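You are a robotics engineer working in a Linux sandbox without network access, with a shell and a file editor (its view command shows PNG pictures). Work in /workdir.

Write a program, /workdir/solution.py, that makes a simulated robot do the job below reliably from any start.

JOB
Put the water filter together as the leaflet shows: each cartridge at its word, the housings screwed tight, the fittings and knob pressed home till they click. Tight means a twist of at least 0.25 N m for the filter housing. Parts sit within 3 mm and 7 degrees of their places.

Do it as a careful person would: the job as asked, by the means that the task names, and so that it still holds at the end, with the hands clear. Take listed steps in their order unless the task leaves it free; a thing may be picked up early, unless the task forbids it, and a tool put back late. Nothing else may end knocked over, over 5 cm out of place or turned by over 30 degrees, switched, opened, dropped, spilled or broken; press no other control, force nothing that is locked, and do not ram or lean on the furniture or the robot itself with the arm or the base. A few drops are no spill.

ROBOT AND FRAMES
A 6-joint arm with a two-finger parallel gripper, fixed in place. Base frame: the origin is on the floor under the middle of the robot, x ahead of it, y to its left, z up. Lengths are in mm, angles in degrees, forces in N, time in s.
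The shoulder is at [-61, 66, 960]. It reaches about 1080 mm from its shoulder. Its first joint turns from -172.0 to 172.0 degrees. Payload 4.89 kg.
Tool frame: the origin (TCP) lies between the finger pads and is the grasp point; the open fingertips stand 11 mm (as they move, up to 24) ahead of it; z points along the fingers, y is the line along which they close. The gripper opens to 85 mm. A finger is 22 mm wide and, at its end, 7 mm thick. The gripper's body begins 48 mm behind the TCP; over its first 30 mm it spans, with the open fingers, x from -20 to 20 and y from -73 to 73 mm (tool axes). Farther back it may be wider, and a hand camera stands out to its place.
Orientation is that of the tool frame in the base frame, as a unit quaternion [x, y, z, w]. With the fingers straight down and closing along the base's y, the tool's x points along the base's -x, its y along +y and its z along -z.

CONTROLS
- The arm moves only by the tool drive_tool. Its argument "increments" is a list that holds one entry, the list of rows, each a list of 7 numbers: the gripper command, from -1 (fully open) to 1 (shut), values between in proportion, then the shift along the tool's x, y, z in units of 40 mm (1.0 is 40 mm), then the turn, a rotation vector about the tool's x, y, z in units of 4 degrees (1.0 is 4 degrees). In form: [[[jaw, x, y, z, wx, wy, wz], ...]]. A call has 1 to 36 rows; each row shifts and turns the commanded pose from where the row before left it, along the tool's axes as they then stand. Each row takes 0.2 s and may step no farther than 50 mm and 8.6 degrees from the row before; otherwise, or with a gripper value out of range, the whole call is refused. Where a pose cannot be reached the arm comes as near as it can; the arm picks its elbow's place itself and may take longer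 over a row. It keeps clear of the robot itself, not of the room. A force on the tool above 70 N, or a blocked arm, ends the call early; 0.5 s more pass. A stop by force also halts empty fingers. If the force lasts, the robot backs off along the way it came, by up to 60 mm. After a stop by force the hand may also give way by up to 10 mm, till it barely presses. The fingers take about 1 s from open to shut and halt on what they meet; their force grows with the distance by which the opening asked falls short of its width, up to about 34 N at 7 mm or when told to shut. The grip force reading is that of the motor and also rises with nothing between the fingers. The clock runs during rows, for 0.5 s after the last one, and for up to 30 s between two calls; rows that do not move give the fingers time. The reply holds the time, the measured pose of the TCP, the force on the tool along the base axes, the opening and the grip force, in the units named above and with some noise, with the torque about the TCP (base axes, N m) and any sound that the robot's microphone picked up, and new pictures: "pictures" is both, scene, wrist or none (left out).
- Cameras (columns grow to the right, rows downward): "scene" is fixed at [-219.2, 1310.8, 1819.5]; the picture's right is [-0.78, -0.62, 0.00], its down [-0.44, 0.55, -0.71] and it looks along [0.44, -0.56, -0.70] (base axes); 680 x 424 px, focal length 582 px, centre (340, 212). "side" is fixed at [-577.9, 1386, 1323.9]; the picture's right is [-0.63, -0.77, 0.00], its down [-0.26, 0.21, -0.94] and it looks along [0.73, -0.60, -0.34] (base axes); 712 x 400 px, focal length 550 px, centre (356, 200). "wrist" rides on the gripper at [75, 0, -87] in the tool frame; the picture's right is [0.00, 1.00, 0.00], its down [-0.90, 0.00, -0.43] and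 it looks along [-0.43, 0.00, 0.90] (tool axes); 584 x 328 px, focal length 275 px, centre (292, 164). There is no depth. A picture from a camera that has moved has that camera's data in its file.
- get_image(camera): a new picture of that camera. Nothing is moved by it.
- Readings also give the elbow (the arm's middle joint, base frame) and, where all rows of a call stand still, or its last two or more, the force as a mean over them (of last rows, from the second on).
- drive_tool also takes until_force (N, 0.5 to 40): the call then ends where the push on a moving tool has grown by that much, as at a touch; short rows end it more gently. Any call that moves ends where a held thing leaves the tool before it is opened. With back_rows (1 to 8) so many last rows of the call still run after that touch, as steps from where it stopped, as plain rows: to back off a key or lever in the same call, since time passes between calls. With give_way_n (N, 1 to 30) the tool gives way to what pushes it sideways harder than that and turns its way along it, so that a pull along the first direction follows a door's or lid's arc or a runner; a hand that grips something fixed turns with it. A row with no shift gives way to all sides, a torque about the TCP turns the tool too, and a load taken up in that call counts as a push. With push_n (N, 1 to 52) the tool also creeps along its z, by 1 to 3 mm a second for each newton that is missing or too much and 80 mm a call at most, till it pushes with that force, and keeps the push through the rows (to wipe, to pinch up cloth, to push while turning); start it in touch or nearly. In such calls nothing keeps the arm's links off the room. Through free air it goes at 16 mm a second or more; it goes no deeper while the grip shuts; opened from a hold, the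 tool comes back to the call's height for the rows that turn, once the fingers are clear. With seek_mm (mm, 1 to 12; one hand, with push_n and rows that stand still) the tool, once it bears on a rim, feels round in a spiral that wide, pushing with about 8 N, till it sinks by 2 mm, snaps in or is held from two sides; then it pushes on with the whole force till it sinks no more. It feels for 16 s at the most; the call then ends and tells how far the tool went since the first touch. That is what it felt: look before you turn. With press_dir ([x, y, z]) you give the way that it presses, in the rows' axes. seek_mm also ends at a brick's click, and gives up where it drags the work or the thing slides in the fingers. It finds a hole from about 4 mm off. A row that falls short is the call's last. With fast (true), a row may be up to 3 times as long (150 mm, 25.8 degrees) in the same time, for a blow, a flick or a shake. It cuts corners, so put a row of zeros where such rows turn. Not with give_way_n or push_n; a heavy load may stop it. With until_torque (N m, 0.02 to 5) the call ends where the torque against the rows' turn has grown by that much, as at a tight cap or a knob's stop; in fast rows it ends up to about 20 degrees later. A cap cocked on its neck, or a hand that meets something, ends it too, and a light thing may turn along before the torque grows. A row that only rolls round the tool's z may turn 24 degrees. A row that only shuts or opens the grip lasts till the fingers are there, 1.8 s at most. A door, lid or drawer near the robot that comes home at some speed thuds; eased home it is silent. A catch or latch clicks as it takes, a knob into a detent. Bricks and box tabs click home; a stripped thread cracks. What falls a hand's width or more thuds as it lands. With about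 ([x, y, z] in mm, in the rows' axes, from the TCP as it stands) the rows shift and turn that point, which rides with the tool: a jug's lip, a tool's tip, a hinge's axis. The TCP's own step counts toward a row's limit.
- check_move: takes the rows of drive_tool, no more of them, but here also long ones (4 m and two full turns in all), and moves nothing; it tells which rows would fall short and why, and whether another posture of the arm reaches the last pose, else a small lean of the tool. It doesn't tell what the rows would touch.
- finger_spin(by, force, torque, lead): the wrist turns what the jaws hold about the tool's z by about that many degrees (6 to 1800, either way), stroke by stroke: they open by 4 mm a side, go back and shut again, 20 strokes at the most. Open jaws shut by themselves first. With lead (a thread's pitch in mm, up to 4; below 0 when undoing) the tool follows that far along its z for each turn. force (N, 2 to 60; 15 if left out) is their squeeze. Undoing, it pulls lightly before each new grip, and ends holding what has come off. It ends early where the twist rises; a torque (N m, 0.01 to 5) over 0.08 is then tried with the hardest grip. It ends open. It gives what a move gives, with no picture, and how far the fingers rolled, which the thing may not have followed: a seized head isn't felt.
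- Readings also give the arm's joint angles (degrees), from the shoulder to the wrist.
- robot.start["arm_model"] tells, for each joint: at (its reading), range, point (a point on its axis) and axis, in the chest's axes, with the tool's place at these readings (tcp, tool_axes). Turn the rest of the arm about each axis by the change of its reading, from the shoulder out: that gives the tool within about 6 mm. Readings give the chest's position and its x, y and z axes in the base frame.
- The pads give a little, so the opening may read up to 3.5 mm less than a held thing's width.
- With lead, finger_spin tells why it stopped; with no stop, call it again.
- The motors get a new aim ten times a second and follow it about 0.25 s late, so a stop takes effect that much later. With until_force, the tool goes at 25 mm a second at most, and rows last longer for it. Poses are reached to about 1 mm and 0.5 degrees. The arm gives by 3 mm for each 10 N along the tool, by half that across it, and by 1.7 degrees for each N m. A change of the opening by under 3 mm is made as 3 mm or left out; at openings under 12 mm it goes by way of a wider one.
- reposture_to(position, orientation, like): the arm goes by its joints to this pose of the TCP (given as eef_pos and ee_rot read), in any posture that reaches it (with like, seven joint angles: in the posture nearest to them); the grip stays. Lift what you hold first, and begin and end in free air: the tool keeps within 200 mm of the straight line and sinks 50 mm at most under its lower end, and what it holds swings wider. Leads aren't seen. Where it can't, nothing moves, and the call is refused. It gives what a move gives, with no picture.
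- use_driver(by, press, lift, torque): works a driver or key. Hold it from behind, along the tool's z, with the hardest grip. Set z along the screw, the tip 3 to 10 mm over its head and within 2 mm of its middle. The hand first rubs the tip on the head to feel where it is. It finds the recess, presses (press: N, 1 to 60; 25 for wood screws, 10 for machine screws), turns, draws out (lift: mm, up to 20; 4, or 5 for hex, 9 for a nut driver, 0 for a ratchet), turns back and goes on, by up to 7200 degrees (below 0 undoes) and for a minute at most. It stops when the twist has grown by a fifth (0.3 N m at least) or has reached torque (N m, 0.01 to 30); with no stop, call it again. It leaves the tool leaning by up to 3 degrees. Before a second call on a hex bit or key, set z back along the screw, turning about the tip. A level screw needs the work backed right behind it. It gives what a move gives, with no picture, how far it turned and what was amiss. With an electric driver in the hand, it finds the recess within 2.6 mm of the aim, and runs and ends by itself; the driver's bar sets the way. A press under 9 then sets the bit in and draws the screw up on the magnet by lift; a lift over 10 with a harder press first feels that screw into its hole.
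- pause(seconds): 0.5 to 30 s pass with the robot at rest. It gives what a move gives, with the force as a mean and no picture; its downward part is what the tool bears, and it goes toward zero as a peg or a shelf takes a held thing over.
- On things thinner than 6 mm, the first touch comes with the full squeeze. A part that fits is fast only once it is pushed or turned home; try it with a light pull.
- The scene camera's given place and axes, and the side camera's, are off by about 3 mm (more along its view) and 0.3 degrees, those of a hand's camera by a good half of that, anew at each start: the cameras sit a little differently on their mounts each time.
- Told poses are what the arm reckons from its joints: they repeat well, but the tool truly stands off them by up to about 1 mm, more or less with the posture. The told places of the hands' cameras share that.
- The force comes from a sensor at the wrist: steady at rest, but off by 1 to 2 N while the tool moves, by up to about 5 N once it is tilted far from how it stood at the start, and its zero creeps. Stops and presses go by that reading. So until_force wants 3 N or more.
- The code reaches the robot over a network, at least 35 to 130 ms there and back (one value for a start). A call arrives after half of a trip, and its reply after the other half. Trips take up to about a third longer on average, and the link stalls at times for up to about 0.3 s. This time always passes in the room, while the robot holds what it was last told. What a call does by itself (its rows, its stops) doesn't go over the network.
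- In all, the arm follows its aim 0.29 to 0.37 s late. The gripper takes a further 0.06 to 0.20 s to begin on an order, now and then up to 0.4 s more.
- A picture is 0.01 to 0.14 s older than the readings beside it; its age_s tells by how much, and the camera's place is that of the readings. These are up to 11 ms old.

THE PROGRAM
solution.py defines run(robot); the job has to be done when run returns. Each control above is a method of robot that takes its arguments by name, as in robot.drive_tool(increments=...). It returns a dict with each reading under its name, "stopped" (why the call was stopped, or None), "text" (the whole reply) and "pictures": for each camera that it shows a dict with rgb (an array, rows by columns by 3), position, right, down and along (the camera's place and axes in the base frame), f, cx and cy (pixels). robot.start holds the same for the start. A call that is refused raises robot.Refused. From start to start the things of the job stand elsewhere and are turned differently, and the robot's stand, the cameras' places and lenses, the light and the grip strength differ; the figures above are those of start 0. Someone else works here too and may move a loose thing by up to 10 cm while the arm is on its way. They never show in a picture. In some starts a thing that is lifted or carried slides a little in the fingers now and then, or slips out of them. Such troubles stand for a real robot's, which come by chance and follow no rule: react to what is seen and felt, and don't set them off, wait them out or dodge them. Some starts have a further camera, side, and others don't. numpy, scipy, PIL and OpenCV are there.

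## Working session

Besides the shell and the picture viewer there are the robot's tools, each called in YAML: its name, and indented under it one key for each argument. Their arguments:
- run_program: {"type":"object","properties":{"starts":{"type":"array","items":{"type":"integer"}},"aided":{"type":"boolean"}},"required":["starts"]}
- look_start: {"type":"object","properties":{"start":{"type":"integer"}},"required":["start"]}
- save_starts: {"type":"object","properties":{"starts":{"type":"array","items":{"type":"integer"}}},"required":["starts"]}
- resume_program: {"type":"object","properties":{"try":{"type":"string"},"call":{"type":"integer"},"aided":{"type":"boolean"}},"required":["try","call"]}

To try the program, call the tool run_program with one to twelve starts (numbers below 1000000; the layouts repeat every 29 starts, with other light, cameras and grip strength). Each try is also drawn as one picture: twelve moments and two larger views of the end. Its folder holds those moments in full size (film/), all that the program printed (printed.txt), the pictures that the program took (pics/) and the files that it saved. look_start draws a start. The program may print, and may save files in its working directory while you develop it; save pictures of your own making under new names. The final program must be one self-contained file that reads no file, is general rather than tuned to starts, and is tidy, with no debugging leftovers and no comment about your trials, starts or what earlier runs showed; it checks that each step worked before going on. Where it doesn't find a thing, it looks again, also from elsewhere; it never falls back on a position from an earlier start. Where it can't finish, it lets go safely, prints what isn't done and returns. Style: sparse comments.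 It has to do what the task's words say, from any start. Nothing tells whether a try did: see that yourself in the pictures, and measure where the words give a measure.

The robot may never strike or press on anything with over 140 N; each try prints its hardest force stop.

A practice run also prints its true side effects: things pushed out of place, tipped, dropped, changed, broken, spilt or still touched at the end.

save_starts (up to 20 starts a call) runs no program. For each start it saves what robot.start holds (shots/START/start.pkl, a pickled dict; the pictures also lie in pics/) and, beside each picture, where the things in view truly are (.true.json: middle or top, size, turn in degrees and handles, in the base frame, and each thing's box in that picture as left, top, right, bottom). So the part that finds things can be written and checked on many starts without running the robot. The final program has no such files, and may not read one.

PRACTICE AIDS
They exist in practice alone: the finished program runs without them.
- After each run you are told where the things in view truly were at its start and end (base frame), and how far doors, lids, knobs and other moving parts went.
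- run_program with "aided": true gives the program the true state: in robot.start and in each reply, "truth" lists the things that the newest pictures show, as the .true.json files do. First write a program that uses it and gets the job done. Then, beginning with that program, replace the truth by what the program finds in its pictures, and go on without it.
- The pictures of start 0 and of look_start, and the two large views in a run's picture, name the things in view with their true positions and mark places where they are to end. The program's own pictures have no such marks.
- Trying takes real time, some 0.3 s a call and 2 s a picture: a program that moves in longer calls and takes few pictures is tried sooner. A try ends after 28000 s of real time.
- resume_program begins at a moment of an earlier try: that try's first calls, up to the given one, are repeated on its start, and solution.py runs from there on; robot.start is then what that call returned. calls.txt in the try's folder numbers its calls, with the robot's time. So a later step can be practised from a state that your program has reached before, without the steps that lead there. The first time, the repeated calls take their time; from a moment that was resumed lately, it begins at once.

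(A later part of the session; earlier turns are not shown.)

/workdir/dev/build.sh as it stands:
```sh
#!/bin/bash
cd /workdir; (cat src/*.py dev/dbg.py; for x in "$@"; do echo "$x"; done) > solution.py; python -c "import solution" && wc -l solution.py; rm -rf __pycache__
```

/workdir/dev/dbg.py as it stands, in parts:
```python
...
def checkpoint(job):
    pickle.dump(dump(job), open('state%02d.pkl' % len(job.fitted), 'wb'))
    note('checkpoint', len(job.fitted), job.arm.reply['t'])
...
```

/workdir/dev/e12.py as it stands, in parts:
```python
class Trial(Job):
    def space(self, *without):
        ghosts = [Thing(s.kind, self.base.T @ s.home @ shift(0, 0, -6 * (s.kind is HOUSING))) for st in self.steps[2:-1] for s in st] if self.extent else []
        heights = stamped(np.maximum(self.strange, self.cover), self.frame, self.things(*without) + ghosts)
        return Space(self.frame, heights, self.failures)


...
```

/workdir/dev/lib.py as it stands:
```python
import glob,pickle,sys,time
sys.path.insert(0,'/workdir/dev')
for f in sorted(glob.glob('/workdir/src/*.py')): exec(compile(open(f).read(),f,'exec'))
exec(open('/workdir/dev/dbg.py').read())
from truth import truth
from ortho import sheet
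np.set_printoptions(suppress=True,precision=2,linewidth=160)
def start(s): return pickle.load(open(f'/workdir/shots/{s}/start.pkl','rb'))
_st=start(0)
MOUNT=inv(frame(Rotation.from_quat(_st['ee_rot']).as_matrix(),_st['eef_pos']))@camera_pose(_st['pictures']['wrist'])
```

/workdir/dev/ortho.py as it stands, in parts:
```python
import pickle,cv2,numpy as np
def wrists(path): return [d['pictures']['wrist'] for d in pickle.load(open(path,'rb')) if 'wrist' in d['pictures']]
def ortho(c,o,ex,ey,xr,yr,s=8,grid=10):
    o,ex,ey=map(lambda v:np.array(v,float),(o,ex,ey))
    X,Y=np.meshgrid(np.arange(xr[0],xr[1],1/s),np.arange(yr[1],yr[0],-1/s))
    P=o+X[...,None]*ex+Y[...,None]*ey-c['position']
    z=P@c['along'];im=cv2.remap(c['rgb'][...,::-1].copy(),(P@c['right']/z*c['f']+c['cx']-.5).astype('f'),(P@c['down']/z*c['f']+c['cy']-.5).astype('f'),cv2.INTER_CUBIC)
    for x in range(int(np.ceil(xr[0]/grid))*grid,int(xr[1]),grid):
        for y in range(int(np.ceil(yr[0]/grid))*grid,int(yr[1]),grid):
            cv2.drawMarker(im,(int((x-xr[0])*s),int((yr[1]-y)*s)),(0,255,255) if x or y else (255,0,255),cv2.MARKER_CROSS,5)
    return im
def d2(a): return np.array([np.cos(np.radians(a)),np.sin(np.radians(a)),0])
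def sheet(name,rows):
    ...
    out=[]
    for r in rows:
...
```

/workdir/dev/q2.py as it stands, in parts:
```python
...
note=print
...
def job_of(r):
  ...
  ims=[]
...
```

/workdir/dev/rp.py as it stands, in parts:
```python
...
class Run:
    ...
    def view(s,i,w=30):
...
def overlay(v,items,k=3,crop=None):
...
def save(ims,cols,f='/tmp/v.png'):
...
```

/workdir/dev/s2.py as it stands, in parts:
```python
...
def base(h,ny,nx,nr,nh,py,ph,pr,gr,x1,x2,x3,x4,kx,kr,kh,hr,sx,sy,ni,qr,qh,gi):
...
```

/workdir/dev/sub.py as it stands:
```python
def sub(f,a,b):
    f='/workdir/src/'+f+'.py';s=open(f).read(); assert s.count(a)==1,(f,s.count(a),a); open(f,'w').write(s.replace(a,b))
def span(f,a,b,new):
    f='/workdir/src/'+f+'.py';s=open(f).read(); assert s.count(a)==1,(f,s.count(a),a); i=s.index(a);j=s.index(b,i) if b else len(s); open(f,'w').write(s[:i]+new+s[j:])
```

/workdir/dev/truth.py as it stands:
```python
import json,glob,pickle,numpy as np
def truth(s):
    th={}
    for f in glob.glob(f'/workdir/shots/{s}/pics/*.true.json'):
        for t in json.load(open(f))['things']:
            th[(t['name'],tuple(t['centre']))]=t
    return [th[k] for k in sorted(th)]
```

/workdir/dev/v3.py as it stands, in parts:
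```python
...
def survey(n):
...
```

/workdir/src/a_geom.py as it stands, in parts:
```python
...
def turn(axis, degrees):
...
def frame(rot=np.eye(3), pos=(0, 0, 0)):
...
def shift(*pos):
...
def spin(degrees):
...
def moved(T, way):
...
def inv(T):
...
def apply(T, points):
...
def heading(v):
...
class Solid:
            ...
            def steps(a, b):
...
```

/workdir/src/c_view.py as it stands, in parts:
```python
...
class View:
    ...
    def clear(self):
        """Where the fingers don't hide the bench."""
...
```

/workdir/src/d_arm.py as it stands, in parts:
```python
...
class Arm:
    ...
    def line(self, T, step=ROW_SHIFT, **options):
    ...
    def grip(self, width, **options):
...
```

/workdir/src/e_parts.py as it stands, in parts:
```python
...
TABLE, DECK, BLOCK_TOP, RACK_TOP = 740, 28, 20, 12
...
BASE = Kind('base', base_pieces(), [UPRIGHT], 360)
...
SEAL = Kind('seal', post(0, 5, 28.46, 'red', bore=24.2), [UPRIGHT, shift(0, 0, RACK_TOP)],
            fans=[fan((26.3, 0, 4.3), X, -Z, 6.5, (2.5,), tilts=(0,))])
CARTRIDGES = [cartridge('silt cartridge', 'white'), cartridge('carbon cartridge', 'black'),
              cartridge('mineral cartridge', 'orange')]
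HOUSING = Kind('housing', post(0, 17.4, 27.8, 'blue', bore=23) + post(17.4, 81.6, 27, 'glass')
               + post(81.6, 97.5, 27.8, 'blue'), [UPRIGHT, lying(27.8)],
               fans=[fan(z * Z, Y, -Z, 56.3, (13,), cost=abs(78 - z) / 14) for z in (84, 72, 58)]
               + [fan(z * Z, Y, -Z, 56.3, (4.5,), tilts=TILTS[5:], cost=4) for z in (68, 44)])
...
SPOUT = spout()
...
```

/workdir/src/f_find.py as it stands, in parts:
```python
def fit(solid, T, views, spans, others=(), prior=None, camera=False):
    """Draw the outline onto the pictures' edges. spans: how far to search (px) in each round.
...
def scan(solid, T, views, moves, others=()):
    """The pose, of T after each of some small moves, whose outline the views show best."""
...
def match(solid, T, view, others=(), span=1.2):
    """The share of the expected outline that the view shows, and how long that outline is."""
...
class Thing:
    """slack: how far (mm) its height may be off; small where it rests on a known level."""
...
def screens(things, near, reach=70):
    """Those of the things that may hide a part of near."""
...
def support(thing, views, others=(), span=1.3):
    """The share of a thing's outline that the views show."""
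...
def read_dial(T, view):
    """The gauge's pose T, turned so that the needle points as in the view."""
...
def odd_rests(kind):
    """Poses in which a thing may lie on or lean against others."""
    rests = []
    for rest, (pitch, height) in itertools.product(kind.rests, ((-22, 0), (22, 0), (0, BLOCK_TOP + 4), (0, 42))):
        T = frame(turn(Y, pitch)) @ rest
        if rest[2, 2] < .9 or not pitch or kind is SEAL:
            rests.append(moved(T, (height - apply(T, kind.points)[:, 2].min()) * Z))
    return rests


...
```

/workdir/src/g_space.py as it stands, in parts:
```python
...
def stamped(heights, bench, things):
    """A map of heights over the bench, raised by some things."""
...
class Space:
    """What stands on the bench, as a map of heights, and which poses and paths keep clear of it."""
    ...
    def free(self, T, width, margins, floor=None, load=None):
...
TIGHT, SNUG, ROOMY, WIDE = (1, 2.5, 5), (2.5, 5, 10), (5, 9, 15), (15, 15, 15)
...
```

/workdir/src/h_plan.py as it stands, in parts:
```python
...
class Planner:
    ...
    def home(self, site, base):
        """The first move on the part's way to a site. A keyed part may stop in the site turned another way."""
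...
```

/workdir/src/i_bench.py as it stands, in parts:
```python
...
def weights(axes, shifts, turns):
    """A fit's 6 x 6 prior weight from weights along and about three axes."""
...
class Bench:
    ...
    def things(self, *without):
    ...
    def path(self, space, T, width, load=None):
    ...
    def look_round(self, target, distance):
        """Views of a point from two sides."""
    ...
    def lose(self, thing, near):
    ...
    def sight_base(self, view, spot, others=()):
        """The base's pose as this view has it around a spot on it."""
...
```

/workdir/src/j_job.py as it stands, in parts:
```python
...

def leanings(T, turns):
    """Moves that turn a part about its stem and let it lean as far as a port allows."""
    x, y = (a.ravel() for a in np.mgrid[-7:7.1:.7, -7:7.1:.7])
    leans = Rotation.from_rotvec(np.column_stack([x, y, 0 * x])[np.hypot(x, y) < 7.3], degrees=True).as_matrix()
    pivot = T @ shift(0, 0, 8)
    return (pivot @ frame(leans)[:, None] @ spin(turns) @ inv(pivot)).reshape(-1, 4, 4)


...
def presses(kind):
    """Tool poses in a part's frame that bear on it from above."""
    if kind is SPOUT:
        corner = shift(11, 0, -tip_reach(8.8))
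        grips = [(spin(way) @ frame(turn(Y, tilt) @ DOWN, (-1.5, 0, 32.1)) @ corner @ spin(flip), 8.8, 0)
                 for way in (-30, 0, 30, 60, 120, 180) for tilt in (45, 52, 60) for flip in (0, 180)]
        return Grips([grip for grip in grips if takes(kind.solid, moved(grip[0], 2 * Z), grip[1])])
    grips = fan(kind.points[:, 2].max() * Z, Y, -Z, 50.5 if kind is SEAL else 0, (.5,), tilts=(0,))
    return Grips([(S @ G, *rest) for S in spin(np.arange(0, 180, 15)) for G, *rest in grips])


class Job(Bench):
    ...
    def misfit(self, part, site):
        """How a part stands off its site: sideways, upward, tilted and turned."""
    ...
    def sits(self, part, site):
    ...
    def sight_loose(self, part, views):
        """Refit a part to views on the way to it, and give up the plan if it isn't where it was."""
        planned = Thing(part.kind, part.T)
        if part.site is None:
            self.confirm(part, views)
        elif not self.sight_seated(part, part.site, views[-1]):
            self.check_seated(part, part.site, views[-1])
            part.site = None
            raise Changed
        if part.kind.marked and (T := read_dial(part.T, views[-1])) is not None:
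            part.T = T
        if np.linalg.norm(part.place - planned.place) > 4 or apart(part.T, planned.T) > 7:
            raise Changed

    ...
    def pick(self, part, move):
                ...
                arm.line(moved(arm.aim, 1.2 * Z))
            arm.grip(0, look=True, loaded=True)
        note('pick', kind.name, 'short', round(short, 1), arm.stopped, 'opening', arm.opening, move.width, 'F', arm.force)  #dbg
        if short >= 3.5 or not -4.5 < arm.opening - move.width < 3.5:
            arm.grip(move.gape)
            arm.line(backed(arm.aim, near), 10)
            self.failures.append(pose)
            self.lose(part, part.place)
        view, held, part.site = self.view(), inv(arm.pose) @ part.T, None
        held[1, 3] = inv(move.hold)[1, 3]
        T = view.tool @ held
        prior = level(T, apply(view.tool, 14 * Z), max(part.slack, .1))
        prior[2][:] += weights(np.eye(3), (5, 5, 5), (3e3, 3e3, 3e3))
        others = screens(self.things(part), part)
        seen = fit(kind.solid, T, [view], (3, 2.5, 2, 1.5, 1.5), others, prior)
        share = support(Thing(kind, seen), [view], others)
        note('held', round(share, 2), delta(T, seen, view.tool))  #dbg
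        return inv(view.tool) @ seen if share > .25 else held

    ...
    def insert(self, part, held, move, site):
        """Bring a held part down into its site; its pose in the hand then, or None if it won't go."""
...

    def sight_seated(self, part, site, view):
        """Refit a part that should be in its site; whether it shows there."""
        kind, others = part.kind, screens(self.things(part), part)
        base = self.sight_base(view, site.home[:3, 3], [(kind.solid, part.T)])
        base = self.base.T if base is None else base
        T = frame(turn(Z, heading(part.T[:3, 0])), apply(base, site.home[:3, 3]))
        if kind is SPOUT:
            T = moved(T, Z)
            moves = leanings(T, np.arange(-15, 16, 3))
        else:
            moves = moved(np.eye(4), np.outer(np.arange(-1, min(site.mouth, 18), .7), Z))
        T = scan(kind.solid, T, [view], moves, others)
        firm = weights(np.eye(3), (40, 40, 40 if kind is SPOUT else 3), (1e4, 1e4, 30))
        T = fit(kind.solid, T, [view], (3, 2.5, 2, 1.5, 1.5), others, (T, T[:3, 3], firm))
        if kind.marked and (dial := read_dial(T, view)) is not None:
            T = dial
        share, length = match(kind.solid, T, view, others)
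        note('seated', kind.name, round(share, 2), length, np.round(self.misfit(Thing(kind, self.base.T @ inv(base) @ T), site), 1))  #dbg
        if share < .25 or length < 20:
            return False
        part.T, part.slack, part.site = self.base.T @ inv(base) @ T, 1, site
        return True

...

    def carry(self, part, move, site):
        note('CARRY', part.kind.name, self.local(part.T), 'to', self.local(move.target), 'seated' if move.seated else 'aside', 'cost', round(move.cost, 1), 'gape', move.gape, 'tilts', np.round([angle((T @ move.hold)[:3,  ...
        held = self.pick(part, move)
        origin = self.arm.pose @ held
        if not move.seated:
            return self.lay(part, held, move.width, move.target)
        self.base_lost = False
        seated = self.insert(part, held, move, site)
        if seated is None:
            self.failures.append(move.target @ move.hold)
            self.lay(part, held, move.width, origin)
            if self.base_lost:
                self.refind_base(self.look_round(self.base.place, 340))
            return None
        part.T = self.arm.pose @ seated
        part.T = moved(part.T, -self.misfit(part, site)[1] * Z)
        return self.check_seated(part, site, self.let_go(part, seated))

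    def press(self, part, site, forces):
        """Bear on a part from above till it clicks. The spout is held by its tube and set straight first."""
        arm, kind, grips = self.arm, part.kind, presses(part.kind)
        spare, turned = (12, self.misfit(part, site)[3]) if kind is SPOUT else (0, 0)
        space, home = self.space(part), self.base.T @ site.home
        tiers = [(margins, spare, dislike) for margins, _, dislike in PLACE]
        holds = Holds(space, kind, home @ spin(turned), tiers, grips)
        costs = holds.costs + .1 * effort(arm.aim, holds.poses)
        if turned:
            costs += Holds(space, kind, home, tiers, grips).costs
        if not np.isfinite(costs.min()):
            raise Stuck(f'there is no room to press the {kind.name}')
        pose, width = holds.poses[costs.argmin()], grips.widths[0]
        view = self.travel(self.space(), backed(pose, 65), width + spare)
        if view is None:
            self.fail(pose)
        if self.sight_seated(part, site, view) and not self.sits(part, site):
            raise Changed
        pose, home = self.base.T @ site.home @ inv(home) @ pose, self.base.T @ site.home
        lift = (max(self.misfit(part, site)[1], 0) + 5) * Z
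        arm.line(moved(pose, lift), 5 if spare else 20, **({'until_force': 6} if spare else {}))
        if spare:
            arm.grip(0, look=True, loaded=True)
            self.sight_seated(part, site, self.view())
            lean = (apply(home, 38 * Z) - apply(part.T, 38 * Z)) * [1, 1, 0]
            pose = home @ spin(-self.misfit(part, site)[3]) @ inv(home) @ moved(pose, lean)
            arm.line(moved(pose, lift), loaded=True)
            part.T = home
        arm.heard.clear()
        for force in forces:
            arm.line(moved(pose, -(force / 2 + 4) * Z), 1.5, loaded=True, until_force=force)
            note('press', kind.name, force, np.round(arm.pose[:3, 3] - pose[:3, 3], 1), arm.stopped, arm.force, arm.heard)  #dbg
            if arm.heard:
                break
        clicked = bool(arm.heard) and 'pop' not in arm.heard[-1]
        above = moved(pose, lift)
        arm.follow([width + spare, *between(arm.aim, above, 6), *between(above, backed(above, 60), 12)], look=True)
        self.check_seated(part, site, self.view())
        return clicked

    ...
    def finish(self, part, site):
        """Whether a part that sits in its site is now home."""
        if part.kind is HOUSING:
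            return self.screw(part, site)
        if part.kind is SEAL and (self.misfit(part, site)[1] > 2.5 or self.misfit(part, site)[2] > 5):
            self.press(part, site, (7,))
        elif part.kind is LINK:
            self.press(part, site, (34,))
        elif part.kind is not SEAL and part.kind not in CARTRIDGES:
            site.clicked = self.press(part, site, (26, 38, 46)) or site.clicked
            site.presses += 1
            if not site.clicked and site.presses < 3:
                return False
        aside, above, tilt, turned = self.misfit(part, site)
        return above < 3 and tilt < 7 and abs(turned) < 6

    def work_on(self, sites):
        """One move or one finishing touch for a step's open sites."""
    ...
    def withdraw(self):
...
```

View /tmp/v.png

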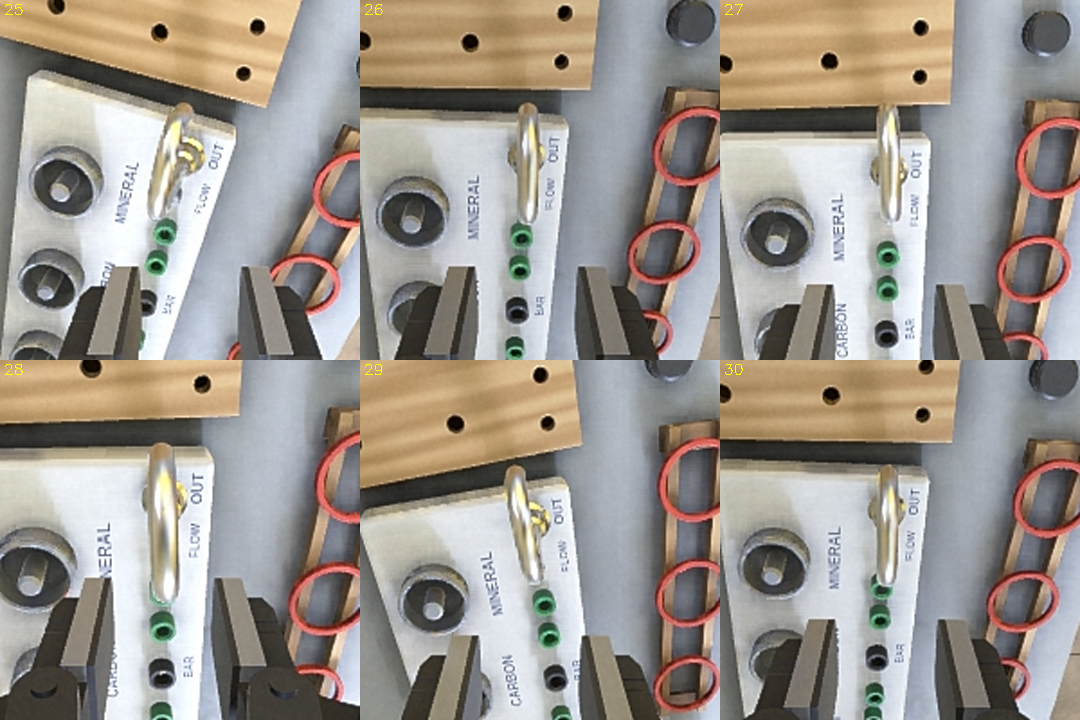

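```bash
cd /workdir/dev; python - <<'E'
from q2 import *
ims=[]
for st,yaw in ((73,4),(81,3.5),(84,2)):
    r=Run('025',st); j=job_of(r); site=j.steps[-1][0]
    k=[n for n,l in enumerate(r.log) if l.startswith('press spout')][0]
    i=int([l for l in r.log[:k] if l.startswith('view')][-1].split()[1])
    part=[t for t in j.loose if t.kind is SPOUT][0]
    v=r.view(i,9)
    part.T=j.base.T@site.home; j.sight_seated(part,site,v); print(st,i,(inv(j.base.T)@part.T)[:3,2], (inv(j.base.T)@v.tool)[:3,1:].T)
    ims.append(overlay(v,[(SPOUT.solid,part.T,(0,0,255)),(SPOUT.solid,j.base.T@site.home@shift(0,0,1)@spin(yaw),(0,255,0))],1.5 if 0 else 2,(420,656)))
save(ims,3)
E
```

```text
base 0.75 645 [ 0.5  0.1 -0.1] -0.02
seated spout 0.46 74 [ 0.1  1.   0.4 -4.3]
73 23 [-0.01  0.    1.  ] [[ -0.15   0.99  -0.  ]
 [ -0.7   -0.11  -0.71]
 [139.73 -40.11  90.37]]
base 0.7 866 [ 0.3 -0.4  0.1] -0.06
seated spout 0.63 95 [0.4 1.2 3.2 3.7]
81 31 [-0.04 -0.04  1.  ] [[ -0.63   0.78  -0.  ]
 [ -0.61  -0.5   -0.62]
 [139.35 -34.81  89.51]]
base 0.44 677 [-0.2  0.2  0.4] 0.05
seated spout 0.45 63 [ 0.6  1.1  3.8 15.8]
84 24 [0.04 0.05 1.  ] [[  0.64  -0.77   0.  ]
 [ -0.61  -0.5   -0.62]
 [139.12 -34.51  90.66]]
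```

View /tmp/v.png

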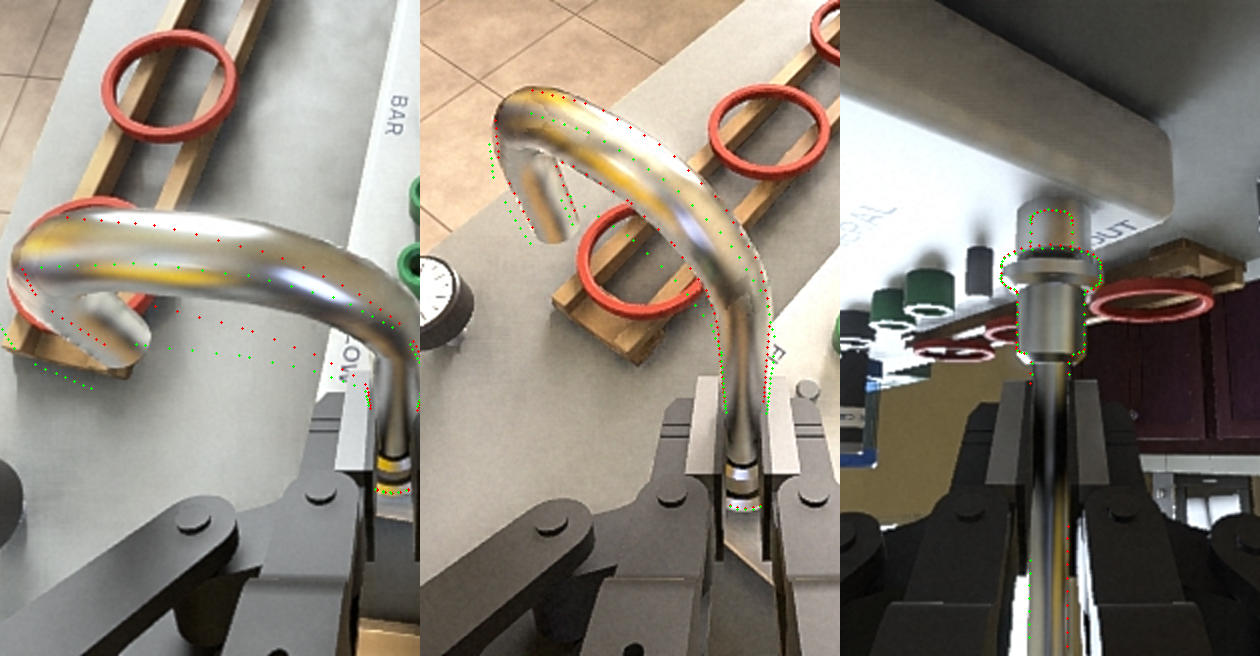

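```bash
cd /workdir/dev; cat > q3.py <<'E'
from q2 import *
import lib
def best(j,site,v,yaw,w=22):
    base=fit(BASE.solid,j.base.T,[v],(3.5,3,2.5,2,1.5,1.5),[],(j.base.T,apply(j.base.T,site.home[:3,3]),weights(np.eye(3),(8,8,8),(3e6,3e6,2e5))))
    out=[]
    for y in np.arange(-w,w+1,4)+yaw:
        T=base@site.home@shift(0,0,1)@spin(y)
        T=scan(SPOUT.solid,T,[v],leanings(T,np.arange(-2,2.1,1)))
        T=fit(SPOUT.solid,T,[v],(3,2.5,2,1.5,1.5),[],(T,T[:3,3],weights(np.eye(3),(40,40,40),(1e4,1e4,30))))
        s,l=match(SPOUT.solid,T,v); L=inv(base)@T
        out.append((round(s,2),l,round(float(heading(L[:3,0])),1),np.degrees(L[:2,2]).round(1),T))
    return sorted(out,key=lambda o:-o[0])
if __name__=='__main__':
  ims=[]
  for st,yaw,idx in ((63,90,range(24,31)),(68,50,range(17,25))):
    r=Run('025',st); j=job_of(r); site=j.steps[-1][0]
    for i in idx:
        v=r.view(i,27); o=best(j,site,v,yaw); print(st,i,[x[:4] for x in o[:3]])
        if st==68: ims.append(overlay(v,[(SPOUT.solid,o[0][4],(0,0,255))],3,(300,330)))
  save(ims,4)
E
OMP_NUM_THREADS=1 python q3.py | sed 's/array//g'
```

```text
63 24 [(0.44, 159, 102.3, ([ 5.9, -0.5])), (0.44, 156, 104.7, ([ 5.8, -2.9])), (0.44, 155, 107.2, ([ 5.7, -4.9]))]
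63 25 [(0.55, 83, 93.6, ([4.3, 3.5])), (0.54, 83, 93.3, ([4.5, 3.6])), (0.54, 76, 98.7, ([0.3, 1.7]))]
63 26 [(0.64, 66, 93.6, ([4. , 3.3])), (0.6, 68, 90.6, ([2.3, 4.1])), (0.59, 64, 90.1, ([-0.5,  4.1]))]
63 27 [(0.57, 67, 91.2, ([3.6, 3.8])), (0.56, 68, 91.9, ([4.1, 3.6])), (0.44, 72, 71.1, ([2.8, 4.6]))]
63 28 [(0.68, 66, 92.5, ([4.9, 3.4])), (0.57, 73, 88.6, ([-4.9,  4.5])), (0.52, 63, 96.6, ([6.7, 2.8]))]
63 29 [(0.67, 69, 92.4, ([6.2, 3.8])), (0.65, 70, 93.2, ([4.1, 3.5])), (0.62, 77, 93.0, ([2.1, 3.5]))]
63 30 [(0.64, 73, 87.6, ([0.5, 4.6])), (0.61, 73, 87.3, ([0.1, 4.7])), (0.61, 61, 90.2, ([0.6, 4.1]))]
68 17 [(0.36, 158, 45.6, ([ 7. , -0.7])), (0.35, 156, 22.1, ([ 6.5, -1.3])), (0.35, 159, 33.4, ([ 6.8, -1.1]))]
68 18 [(0.58, 76, 54.4, ([3.1, 2.7])), (0.55, 79, 55.7, ([3.2, 2.1])), (0.45, 62, 47.1, ([3. , 4.1]))]
68 19 [(0.57, 76, 53.4, ([4.8, 1.6])), (0.56, 69, 54.1, ([ 6.8, -0. ])), (0.51, 76, 51.4, ([1.5, 4.9]))]
68 20 [(0.54, 74, 43.9, ([5.9, 1.7])), (0.53, 69, 43.0, ([5.7, 2. ])), (0.47, 74, 29.9, ([6.7, 0.7]))]
68 21 [(0.52, 77, 56.2, ([4.1, 1.3])), (0.48, 76, 60.6, ([ 6.7, -0.6])), (0.35, 113, 70.0, ([5.9, 0.2]))]
68 22 [(0.55, 69, 55.2, ([5.6, 0.7])), (0.53, 76, 51.6, ([3.4, 3.8])), (0.4, 78, 35.2, ([4.9, 5.2]))]
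68 23 [(0.56, 68, 54.2, ([6.9, 0.2])), (0.51, 70, 37.0, ([6., 2.])), (0.48, 73, 30.1, ([6.8, 1.1]))]
68 24 [(0.41, 74, 55.3, ([5.6, 0.7])), (0.4, 65, 57.0, ([ 6.1, -1.1])), (0.38, 85, 27.4, ([6.2, 3.3]))]
```

View /tmp/v.png

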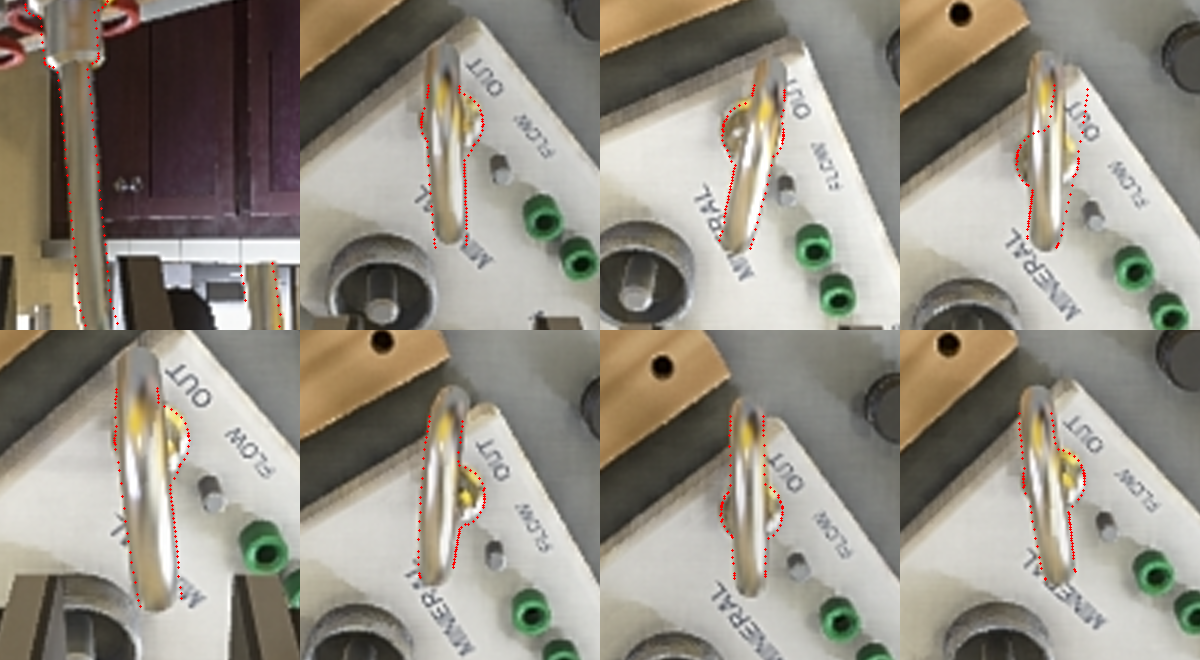

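```bash
cd /workdir/dev; cat > /tmp/ed.py <<'E'
import sys; sys.path.insert(0,'/workdir/dev')
from sub import *
span('j_job','    def sight_seated(','    def carry(self','''    def sight_seated(self, part, site, views):
        """Refit a part that should be in its site; whether it shows there."""
        kind, others = part.kind, screens(self.things(part), part)
        base = self.sight_base(views[-1], site.home[:3, 3], [(kind.solid, part.T)])
        base = self.base.T if base is None else base
        T = frame(turn(Z, heading(part.T[:3, 0])), apply(base, site.home[:3, 3]))
        if kind is SPOUT:
            starts = [(S, leanings(S)) for S in moved(T, Z) @ spin(np.arange(-16, 17, 4))]
        else:
            starts = [(T, moved(np.eye(4), np.outer(np.arange(-1, min(site.mouth, 18), .7), Z)))]
        firm = weights(np.eye(3), (40, 40, 40 if kind is SPOUT else 3), (1e4, 1e4, 30))
        fits = []
        for T, moves in starts:
            T = scan(kind.solid, T, views, moves, others)
            T = fit(kind.solid, T, views, (3, 2.5, 2, 1.5, 1.5), others, (T, T[:3, 3], firm))
            fits.append((support(Thing(kind, T), views, others), T))
        share, T = max(fits, key=lambda option: option[0])
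        if kind.marked and (dial := read_dial(T, views[-1])) is not None:
            T = dial
        note('seated', kind.name, round(share, 2), len(views), np.round(self.misfit(Thing(kind, self.base.T @ inv(base) @ T), site), 1))  #dbg
        if share < .23:
            return False
        part.T, part.slack, part.site = self.base.T @ inv(base) @ T, 1, site
        return True

    def check_seated(self, part, site, view):
        """Make sure that a part stands in its site. One view doesn't tell the spout's lean from its turn."""
        if part.kind is not SPOUT and self.sight_seated(part, site, [view]):
            return
        views = [view] * (part.kind is SPOUT) + self.look_round(part.place, 170 + part.kind.radius)
        if not views or not self.sight_seated(part, site, views):
            self.lose(part, part.place)

    def still_seated(self, part, site, view):
        """Refit a part that was seen in its site, and look again if it no longer shows there."""
        if part.kind is SPOUT:
            before = self.base.T
            self.sight_base(view, site.home[:3, 3], [(SPOUT.solid, part.T)])
            part.T = self.base.T @ inv(before) @ part.T
            shown = support(part, [view], screens(self.things(), part), 3) > .2
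        else:
            shown = self.sight_seated(part, site, [view])
        if not shown and not part.doubts:
            part.doubts = 1
            self.check_seated(part, site, view)
            raise Changed

    def push(self, pose, forces, give=4):
        """Bear down from about a pose, harder each time, till something clicks. Whether it did."""
        arm = self.arm
        arm.heard.clear()
        for force in forces:
            arm.line(moved(pose, -(force / 2.4 + give) * Z), 1.5, loaded=True, until_force=force)
            note('press', force, np.round(arm.pose[:3, 3] - pose[:3, 3], 1), arm.stopped, arm.force, arm.heard)  #dbg
            if arm.heard:
                return 'pop' not in arm.heard[-1]
        return False

''')
sub('j_job','''        elif not self.sight_seated(part, part.site, views[-1]):
            self.check_seated(part, part.site, views[-1])
            part.site = None
            raise Changed
''','''        else:
            self.still_seated(part, part.site, views[-1])
''')
span('j_job','''        if self.sight_seated(part, site, view) and not self.sits(part, site):
            raise Changed
        pose, home =''','        above = moved(pose, lift)','''        self.still_seated(part, site, view)
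        if not self.sits(part, site):
            raise Changed
        pose, home = self.base.T @ site.home @ inv(home) @ pose, self.base.T @ site.home
        lift = (max(self.misfit(part, site)[1], 0) + 5) * Z
        if kind is SPOUT:
            arm.line(moved(pose, lift), 5, until_force=6)
            arm.grip(0, look=True, loaded=True)
            self.sight_seated(part, site, [self.view()])
            lean = (apply(home, 38 * Z) - apply(part.T, 38 * Z)) * [1, 1, 0]
            pose, part.T = home @ spin(-self.misfit(part, site)[3]) @ inv(home) @ moved(pose, lean), home
        arm.line(moved(pose, lift), 20, loaded=kind is SPOUT)
        clicked = self.push(pose, forces, 6)
''')
sub('j_job','''        if self.sight_seated(part, site, view) and not self.sits(part, site):
            raise Changed
        turned, tight''','''        self.still_seated(part, site, view)
        if not self.sits(part, site):
            raise Changed
        turned, tight''')
sub('j_job',"inv(arm.pose) @ part.T, None\n","inv(arm.pose) @ part.T, None\n        part.doubts = 0\n")
sub('f_find','''    rests = []
    for rest, (pitch''','''    rests = [shift(0, 0, DECK + 1)]
    for rest, (pitch''')
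sub('j_job','''def leanings(T, turns):
    """Moves that turn a part about its stem and let it lean as far as a port allows."""''','''def leanings(T):
    """Moves that turn a part a little about its stem and let it lean as far as a port allows."""''')
sub('j_job','@ spin(turns) @ inv(pivot))','@ spin(np.arange(-2, 2.1)) @ inv(pivot))')
sub('j_job','''@ corner @ spin(flip), 8.8, 0)
                 for way in (-30, 0, 30, 60, 120, 180) for tilt in (45, 52, 60) for flip in (0, 180)]''','''@ corner, 8.8, 0)
                 for way in (-30, -15, 0, 15, 30, 45, 60, 120, 150, 180) for tilt in (45, 52, 60)]''')
sub('j_job','''        part.T = moved(part.T, -self.misfit(part, site)[1] * Z)
''','''        part.T = moved(part.T, -self.misfit(part, site)[1] * Z)
        if part.kind is SPOUT and abs(self.misfit(part, site)[3]) < 4 and np.hypot(*(move.hold @ (0, 0, 18, 1))[:2]) < 27:
            # Let go before its click, the spout would lean and roll round a little.
            if self.space(part).free(moved(self.arm.pose, -6 * Z), move.width, TIGHT)[0]:
                site.clicked = self.push(self.arm.pose, (28,), 2)
''')
sub('j_job','''        elif part.kind is not SEAL and part.kind not in CARTRIDGES:
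            site.clicked = self.press(part, site, (26, 38, 46)) or site.clicked
''','''        elif part.kind is not SEAL and part.kind not in CARTRIDGES and not site.clicked:
            site.clicked = self.press(part, site, (26, 34, 40))
''')
E
python /tmp/ed.py && grep -n "lib" lib.py | head -5; cat lib.py | head; python - <<'E'
from q2 import *
print((presses(SPOUT).poses[:,:3,0]).round(2)[:4], len(presses(SPOUT).poses))
for st,yaw in ((73,4),(81,3.5)):
    r=Run('025',st); j=job_of(r); site=j.steps[-1][0]
    k=[n for n,l in enumerate(r.log) if l.startswith('press spout')][0]
    i=int([l for l in r.log[:k] if l.startswith('view')][-1].split()[1])
    part=[t for t in j.loose if t.kind is SPOUT][0]
    v=r.view(i,9)
    for y in (-5,-2,0,3,7):
        t=time.time();part.T=j.base.T@site.home@spin(y); j.sight_seated(part,site,[v]); print(st,i,(inv(j.base.T)@part.T)[:3,2],time.time()-t)
E
```

```text
import glob,pickle,sys,time
sys.path.insert(0,'/workdir/dev')
for f in sorted(glob.glob('/workdir/src/*.py')): exec(compile(open(f).read(),f,'exec'))
exec(open('/workdir/dev/dbg.py').read())
from truth import truth
from ortho import sheet
np.set_printoptions(suppress=True,precision=2,linewidth=160)
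def start(s): return pickle.load(open(f'/workdir/shots/{s}/start.pkl','rb'))
_st=start(0)
MOUNT=inv(frame(Rotation.from_quat(_st['ee_rot']).as_matrix(),_st['eef_pos']))@camera_pose(_st['pictures']['wrist'])
[[-0.53  0.31  0.79]
 [-0.43  0.25  0.87]
 [-0.68  0.18  0.71]
 [-0.59  0.16  0.79]] 29
base 0.75 646 [ 0.5  0.1 -0.1] -0.02
seated spout 0.53 1 [ 0.6  1.1  3.9 10.5]
73 23 [-0.07 -0.    1.  ] 1.3385827541351318
base 0.75 645 [ 0.1 -0.  -0.1] 0.01
seated spout 0.56 1 [ 0.6  1.1  3.9 10. ]
73 23 [-0.07 -0.    1.  ] 1.0548474788665771
base 0.75 646 [ 0.  0. -0.] 0.0
seated spout 0.58 1 [0.6 1.2 3.8 8.9]
73 23 [-0.07 -0.    1.  ] 1.2239940166473389
base 0.75 646 [-0.   0.  -0.1] 0.0
seated spout 0.52 1 [ 0.6  1.1  3.9 10.4]
73 23 [-0.07  0.    1.  ] 1.21238112449646
base 0.75 647 [-0.   0.  -0.1] -0.0
seated spout 0.52 1 [ 0.6  1.1  3.8 10.3]
73 23 [-0.07  0.    1.  ] 1.2220757007598877
base 0.7 866 [ 0.3 -0.4  0.1] -0.06
seated spout 0.6 1 [0.6 1.2 3.4 4.2]
81 31 [-0.04 -0.04  1.  ] 1.4413259029388428
base 0.7 866 [ 0.1 -0.   0.1] -0.03
seated spout 0.61 1 [0.4 1.2 3.  3.7]
81 31 [-0.04 -0.04  1.  ] 1.371962308883667
base 0.71 866 [ 0.  -0.   0.1] -0.0
seated spout 0.62 1 [0.6 1.2 3.2 4.1]
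81 31 [-0.04 -0.04  1.  ] 1.4722776412963867
base 0.71 866 [ 0.  -0.   0.1] -0.0
seated spout 0.62 1 [0.5 1.2 3.1 3.8]
81 31 [-0.04 -0.04  1.  ] 1.5362575054168701
base 0.71 866 [ 0.  -0.   0.1] -0.0
seated spout 0.63 1 [0.6 1.2 3.2 4.1]
81 31 [-0.04 -0.04  1.  ] 1.3036744594573975
```

```bash
cd /workdir/dev; cat > /tmp/ed.py <<'E'
import sys; sys.path.insert(0,'/workdir/dev')
from sub import *
span('j_job','''        if kind is SPOUT:
            arm.line(moved(pose, lift), 5, until_force=6)''','        clicked = self.push','''        if kind is SPOUT:
            arm.line(moved(pose, lift), 5, until_force=6)
            arm.grip(0, look=True, loaded=True)
            self.straighten(part, site)
            pose = moved(arm.aim, (pose[2, 3] - arm.aim[2, 3]) * Z)
        else:
            arm.line(moved(pose, lift), 20)
''')
sub('j_job','''    def press(self, part, site, forces):''','''    def straighten(self, part, site):
        """Stand the spout, held by its tube, upright and turn its hook the right way."""
        for _ in range(4):
            if not self.sight_seated(part, site, [self.view()]):
                return
            _, _, tilt, turned = self.misfit(part, site)
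            if tilt < 1.7 and abs(turned) < 2:
                return
            home = self.base.T @ site.home
            lean = (apply(home, 36 * Z) - apply(part.T, 36 * Z)) * [1, 1, 0]
            self.arm.line(home @ spin(-turned) @ inv(home) @ moved(self.arm.aim, lean), look=True, loaded=True)
            part.T = home

    def press(self, part, site, forces):''')
E
python /tmp/ed.py
cat > e12.py <<'E'


class Trial(Job):
    def space(self, *without):
        ghosts = [Thing(s.kind, self.base.T @ s.home @ shift(0, 0, -6 * (s.kind is HOUSING))) for st in self.steps[2:-1] for s in st] if self.extent else []
        heights = stamped(np.maximum(self.strange, self.cover), self.frame, self.things(*without) + ghosts)
        return Space(self.frame, heights, self.failures)

    def push(self, pose, forces, give=4):
        if give == 2 and int(os.getcwd().split('start')[-1]) in (73, 84, 69): return False
        return Job.push(self, pose, forces, give)


def run(robot):
    job = Trial(robot)
    job.extent = None
    job.survey(); checkpoint(job)
    job.extent = [Thing(thing.kind, thing.T) for thing in job.things()]
    site = job.steps[-1][0]
    try:
        for _ in range(9):
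            if not job.fitted:
                with contextlib.suppress(Changed): job.work_on([site])
    except (Stuck, Changed) as e: note('END', repr(e))
    job.withdraw()
E
./build.sh "$(cat e12.py)"; sed -n '/def press(self/,/return clicked/p' ../src/j_job.py
```

```text
2331 solution.py
    def press(self, part, site, forces):
        """Bear on a part from above till it clicks. The spout is held by its tube and set straight first."""
        arm, kind, grips = self.arm, part.kind, presses(part.kind)
        spare, turned = (12, self.misfit(part, site)[3]) if kind is SPOUT else (0, 0)
        space, home = self.space(part), self.base.T @ site.home
        tiers = [(margins, spare, dislike) for margins, _, dislike in PLACE]
        holds = Holds(space, kind, home @ spin(turned), tiers, grips)
        costs = holds.costs + .1 * effort(arm.aim, holds.poses)
        if turned:
            costs += Holds(space, kind, home, tiers, grips).costs
        if not np.isfinite(costs.min()):
            raise Stuck(f'there is no room to press the {kind.name}')
        pose, width = holds.poses[costs.argmin()], grips.widths[0]
        view = self.travel(self.space(), backed(pose, 65), width + spare)
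        if view is None:
            self.fail(pose)
        self.still_seated(part, site, view)
        if not self.sits(part, site):
            raise Changed
        pose, home = self.base.T @ site.home @ inv(home) @ pose, self.base.T @ site.home
        lift = (max(self.misfit(part, site)[1], 0) + 5) * Z
        if kind is SPOUT:
            arm.line(moved(pose, lift), 5, until_force=6)
            arm.grip(0, look=True, loaded=True)
            self.straighten(part, site)
            pose = moved(arm.aim, (pose[2, 3] - arm.aim[2, 3]) * Z)
        else:
            arm.line(moved(pose, lift), 20)
        clicked = self.push(pose, forces, 6)
        above = moved(pose, lift)
        arm.follow([width + spare, *between(arm.aim, above, 6), *between(above, backed(above, 60), 12)], look=True)
        self.check_seated(part, site, self.view())
        return clicked
```

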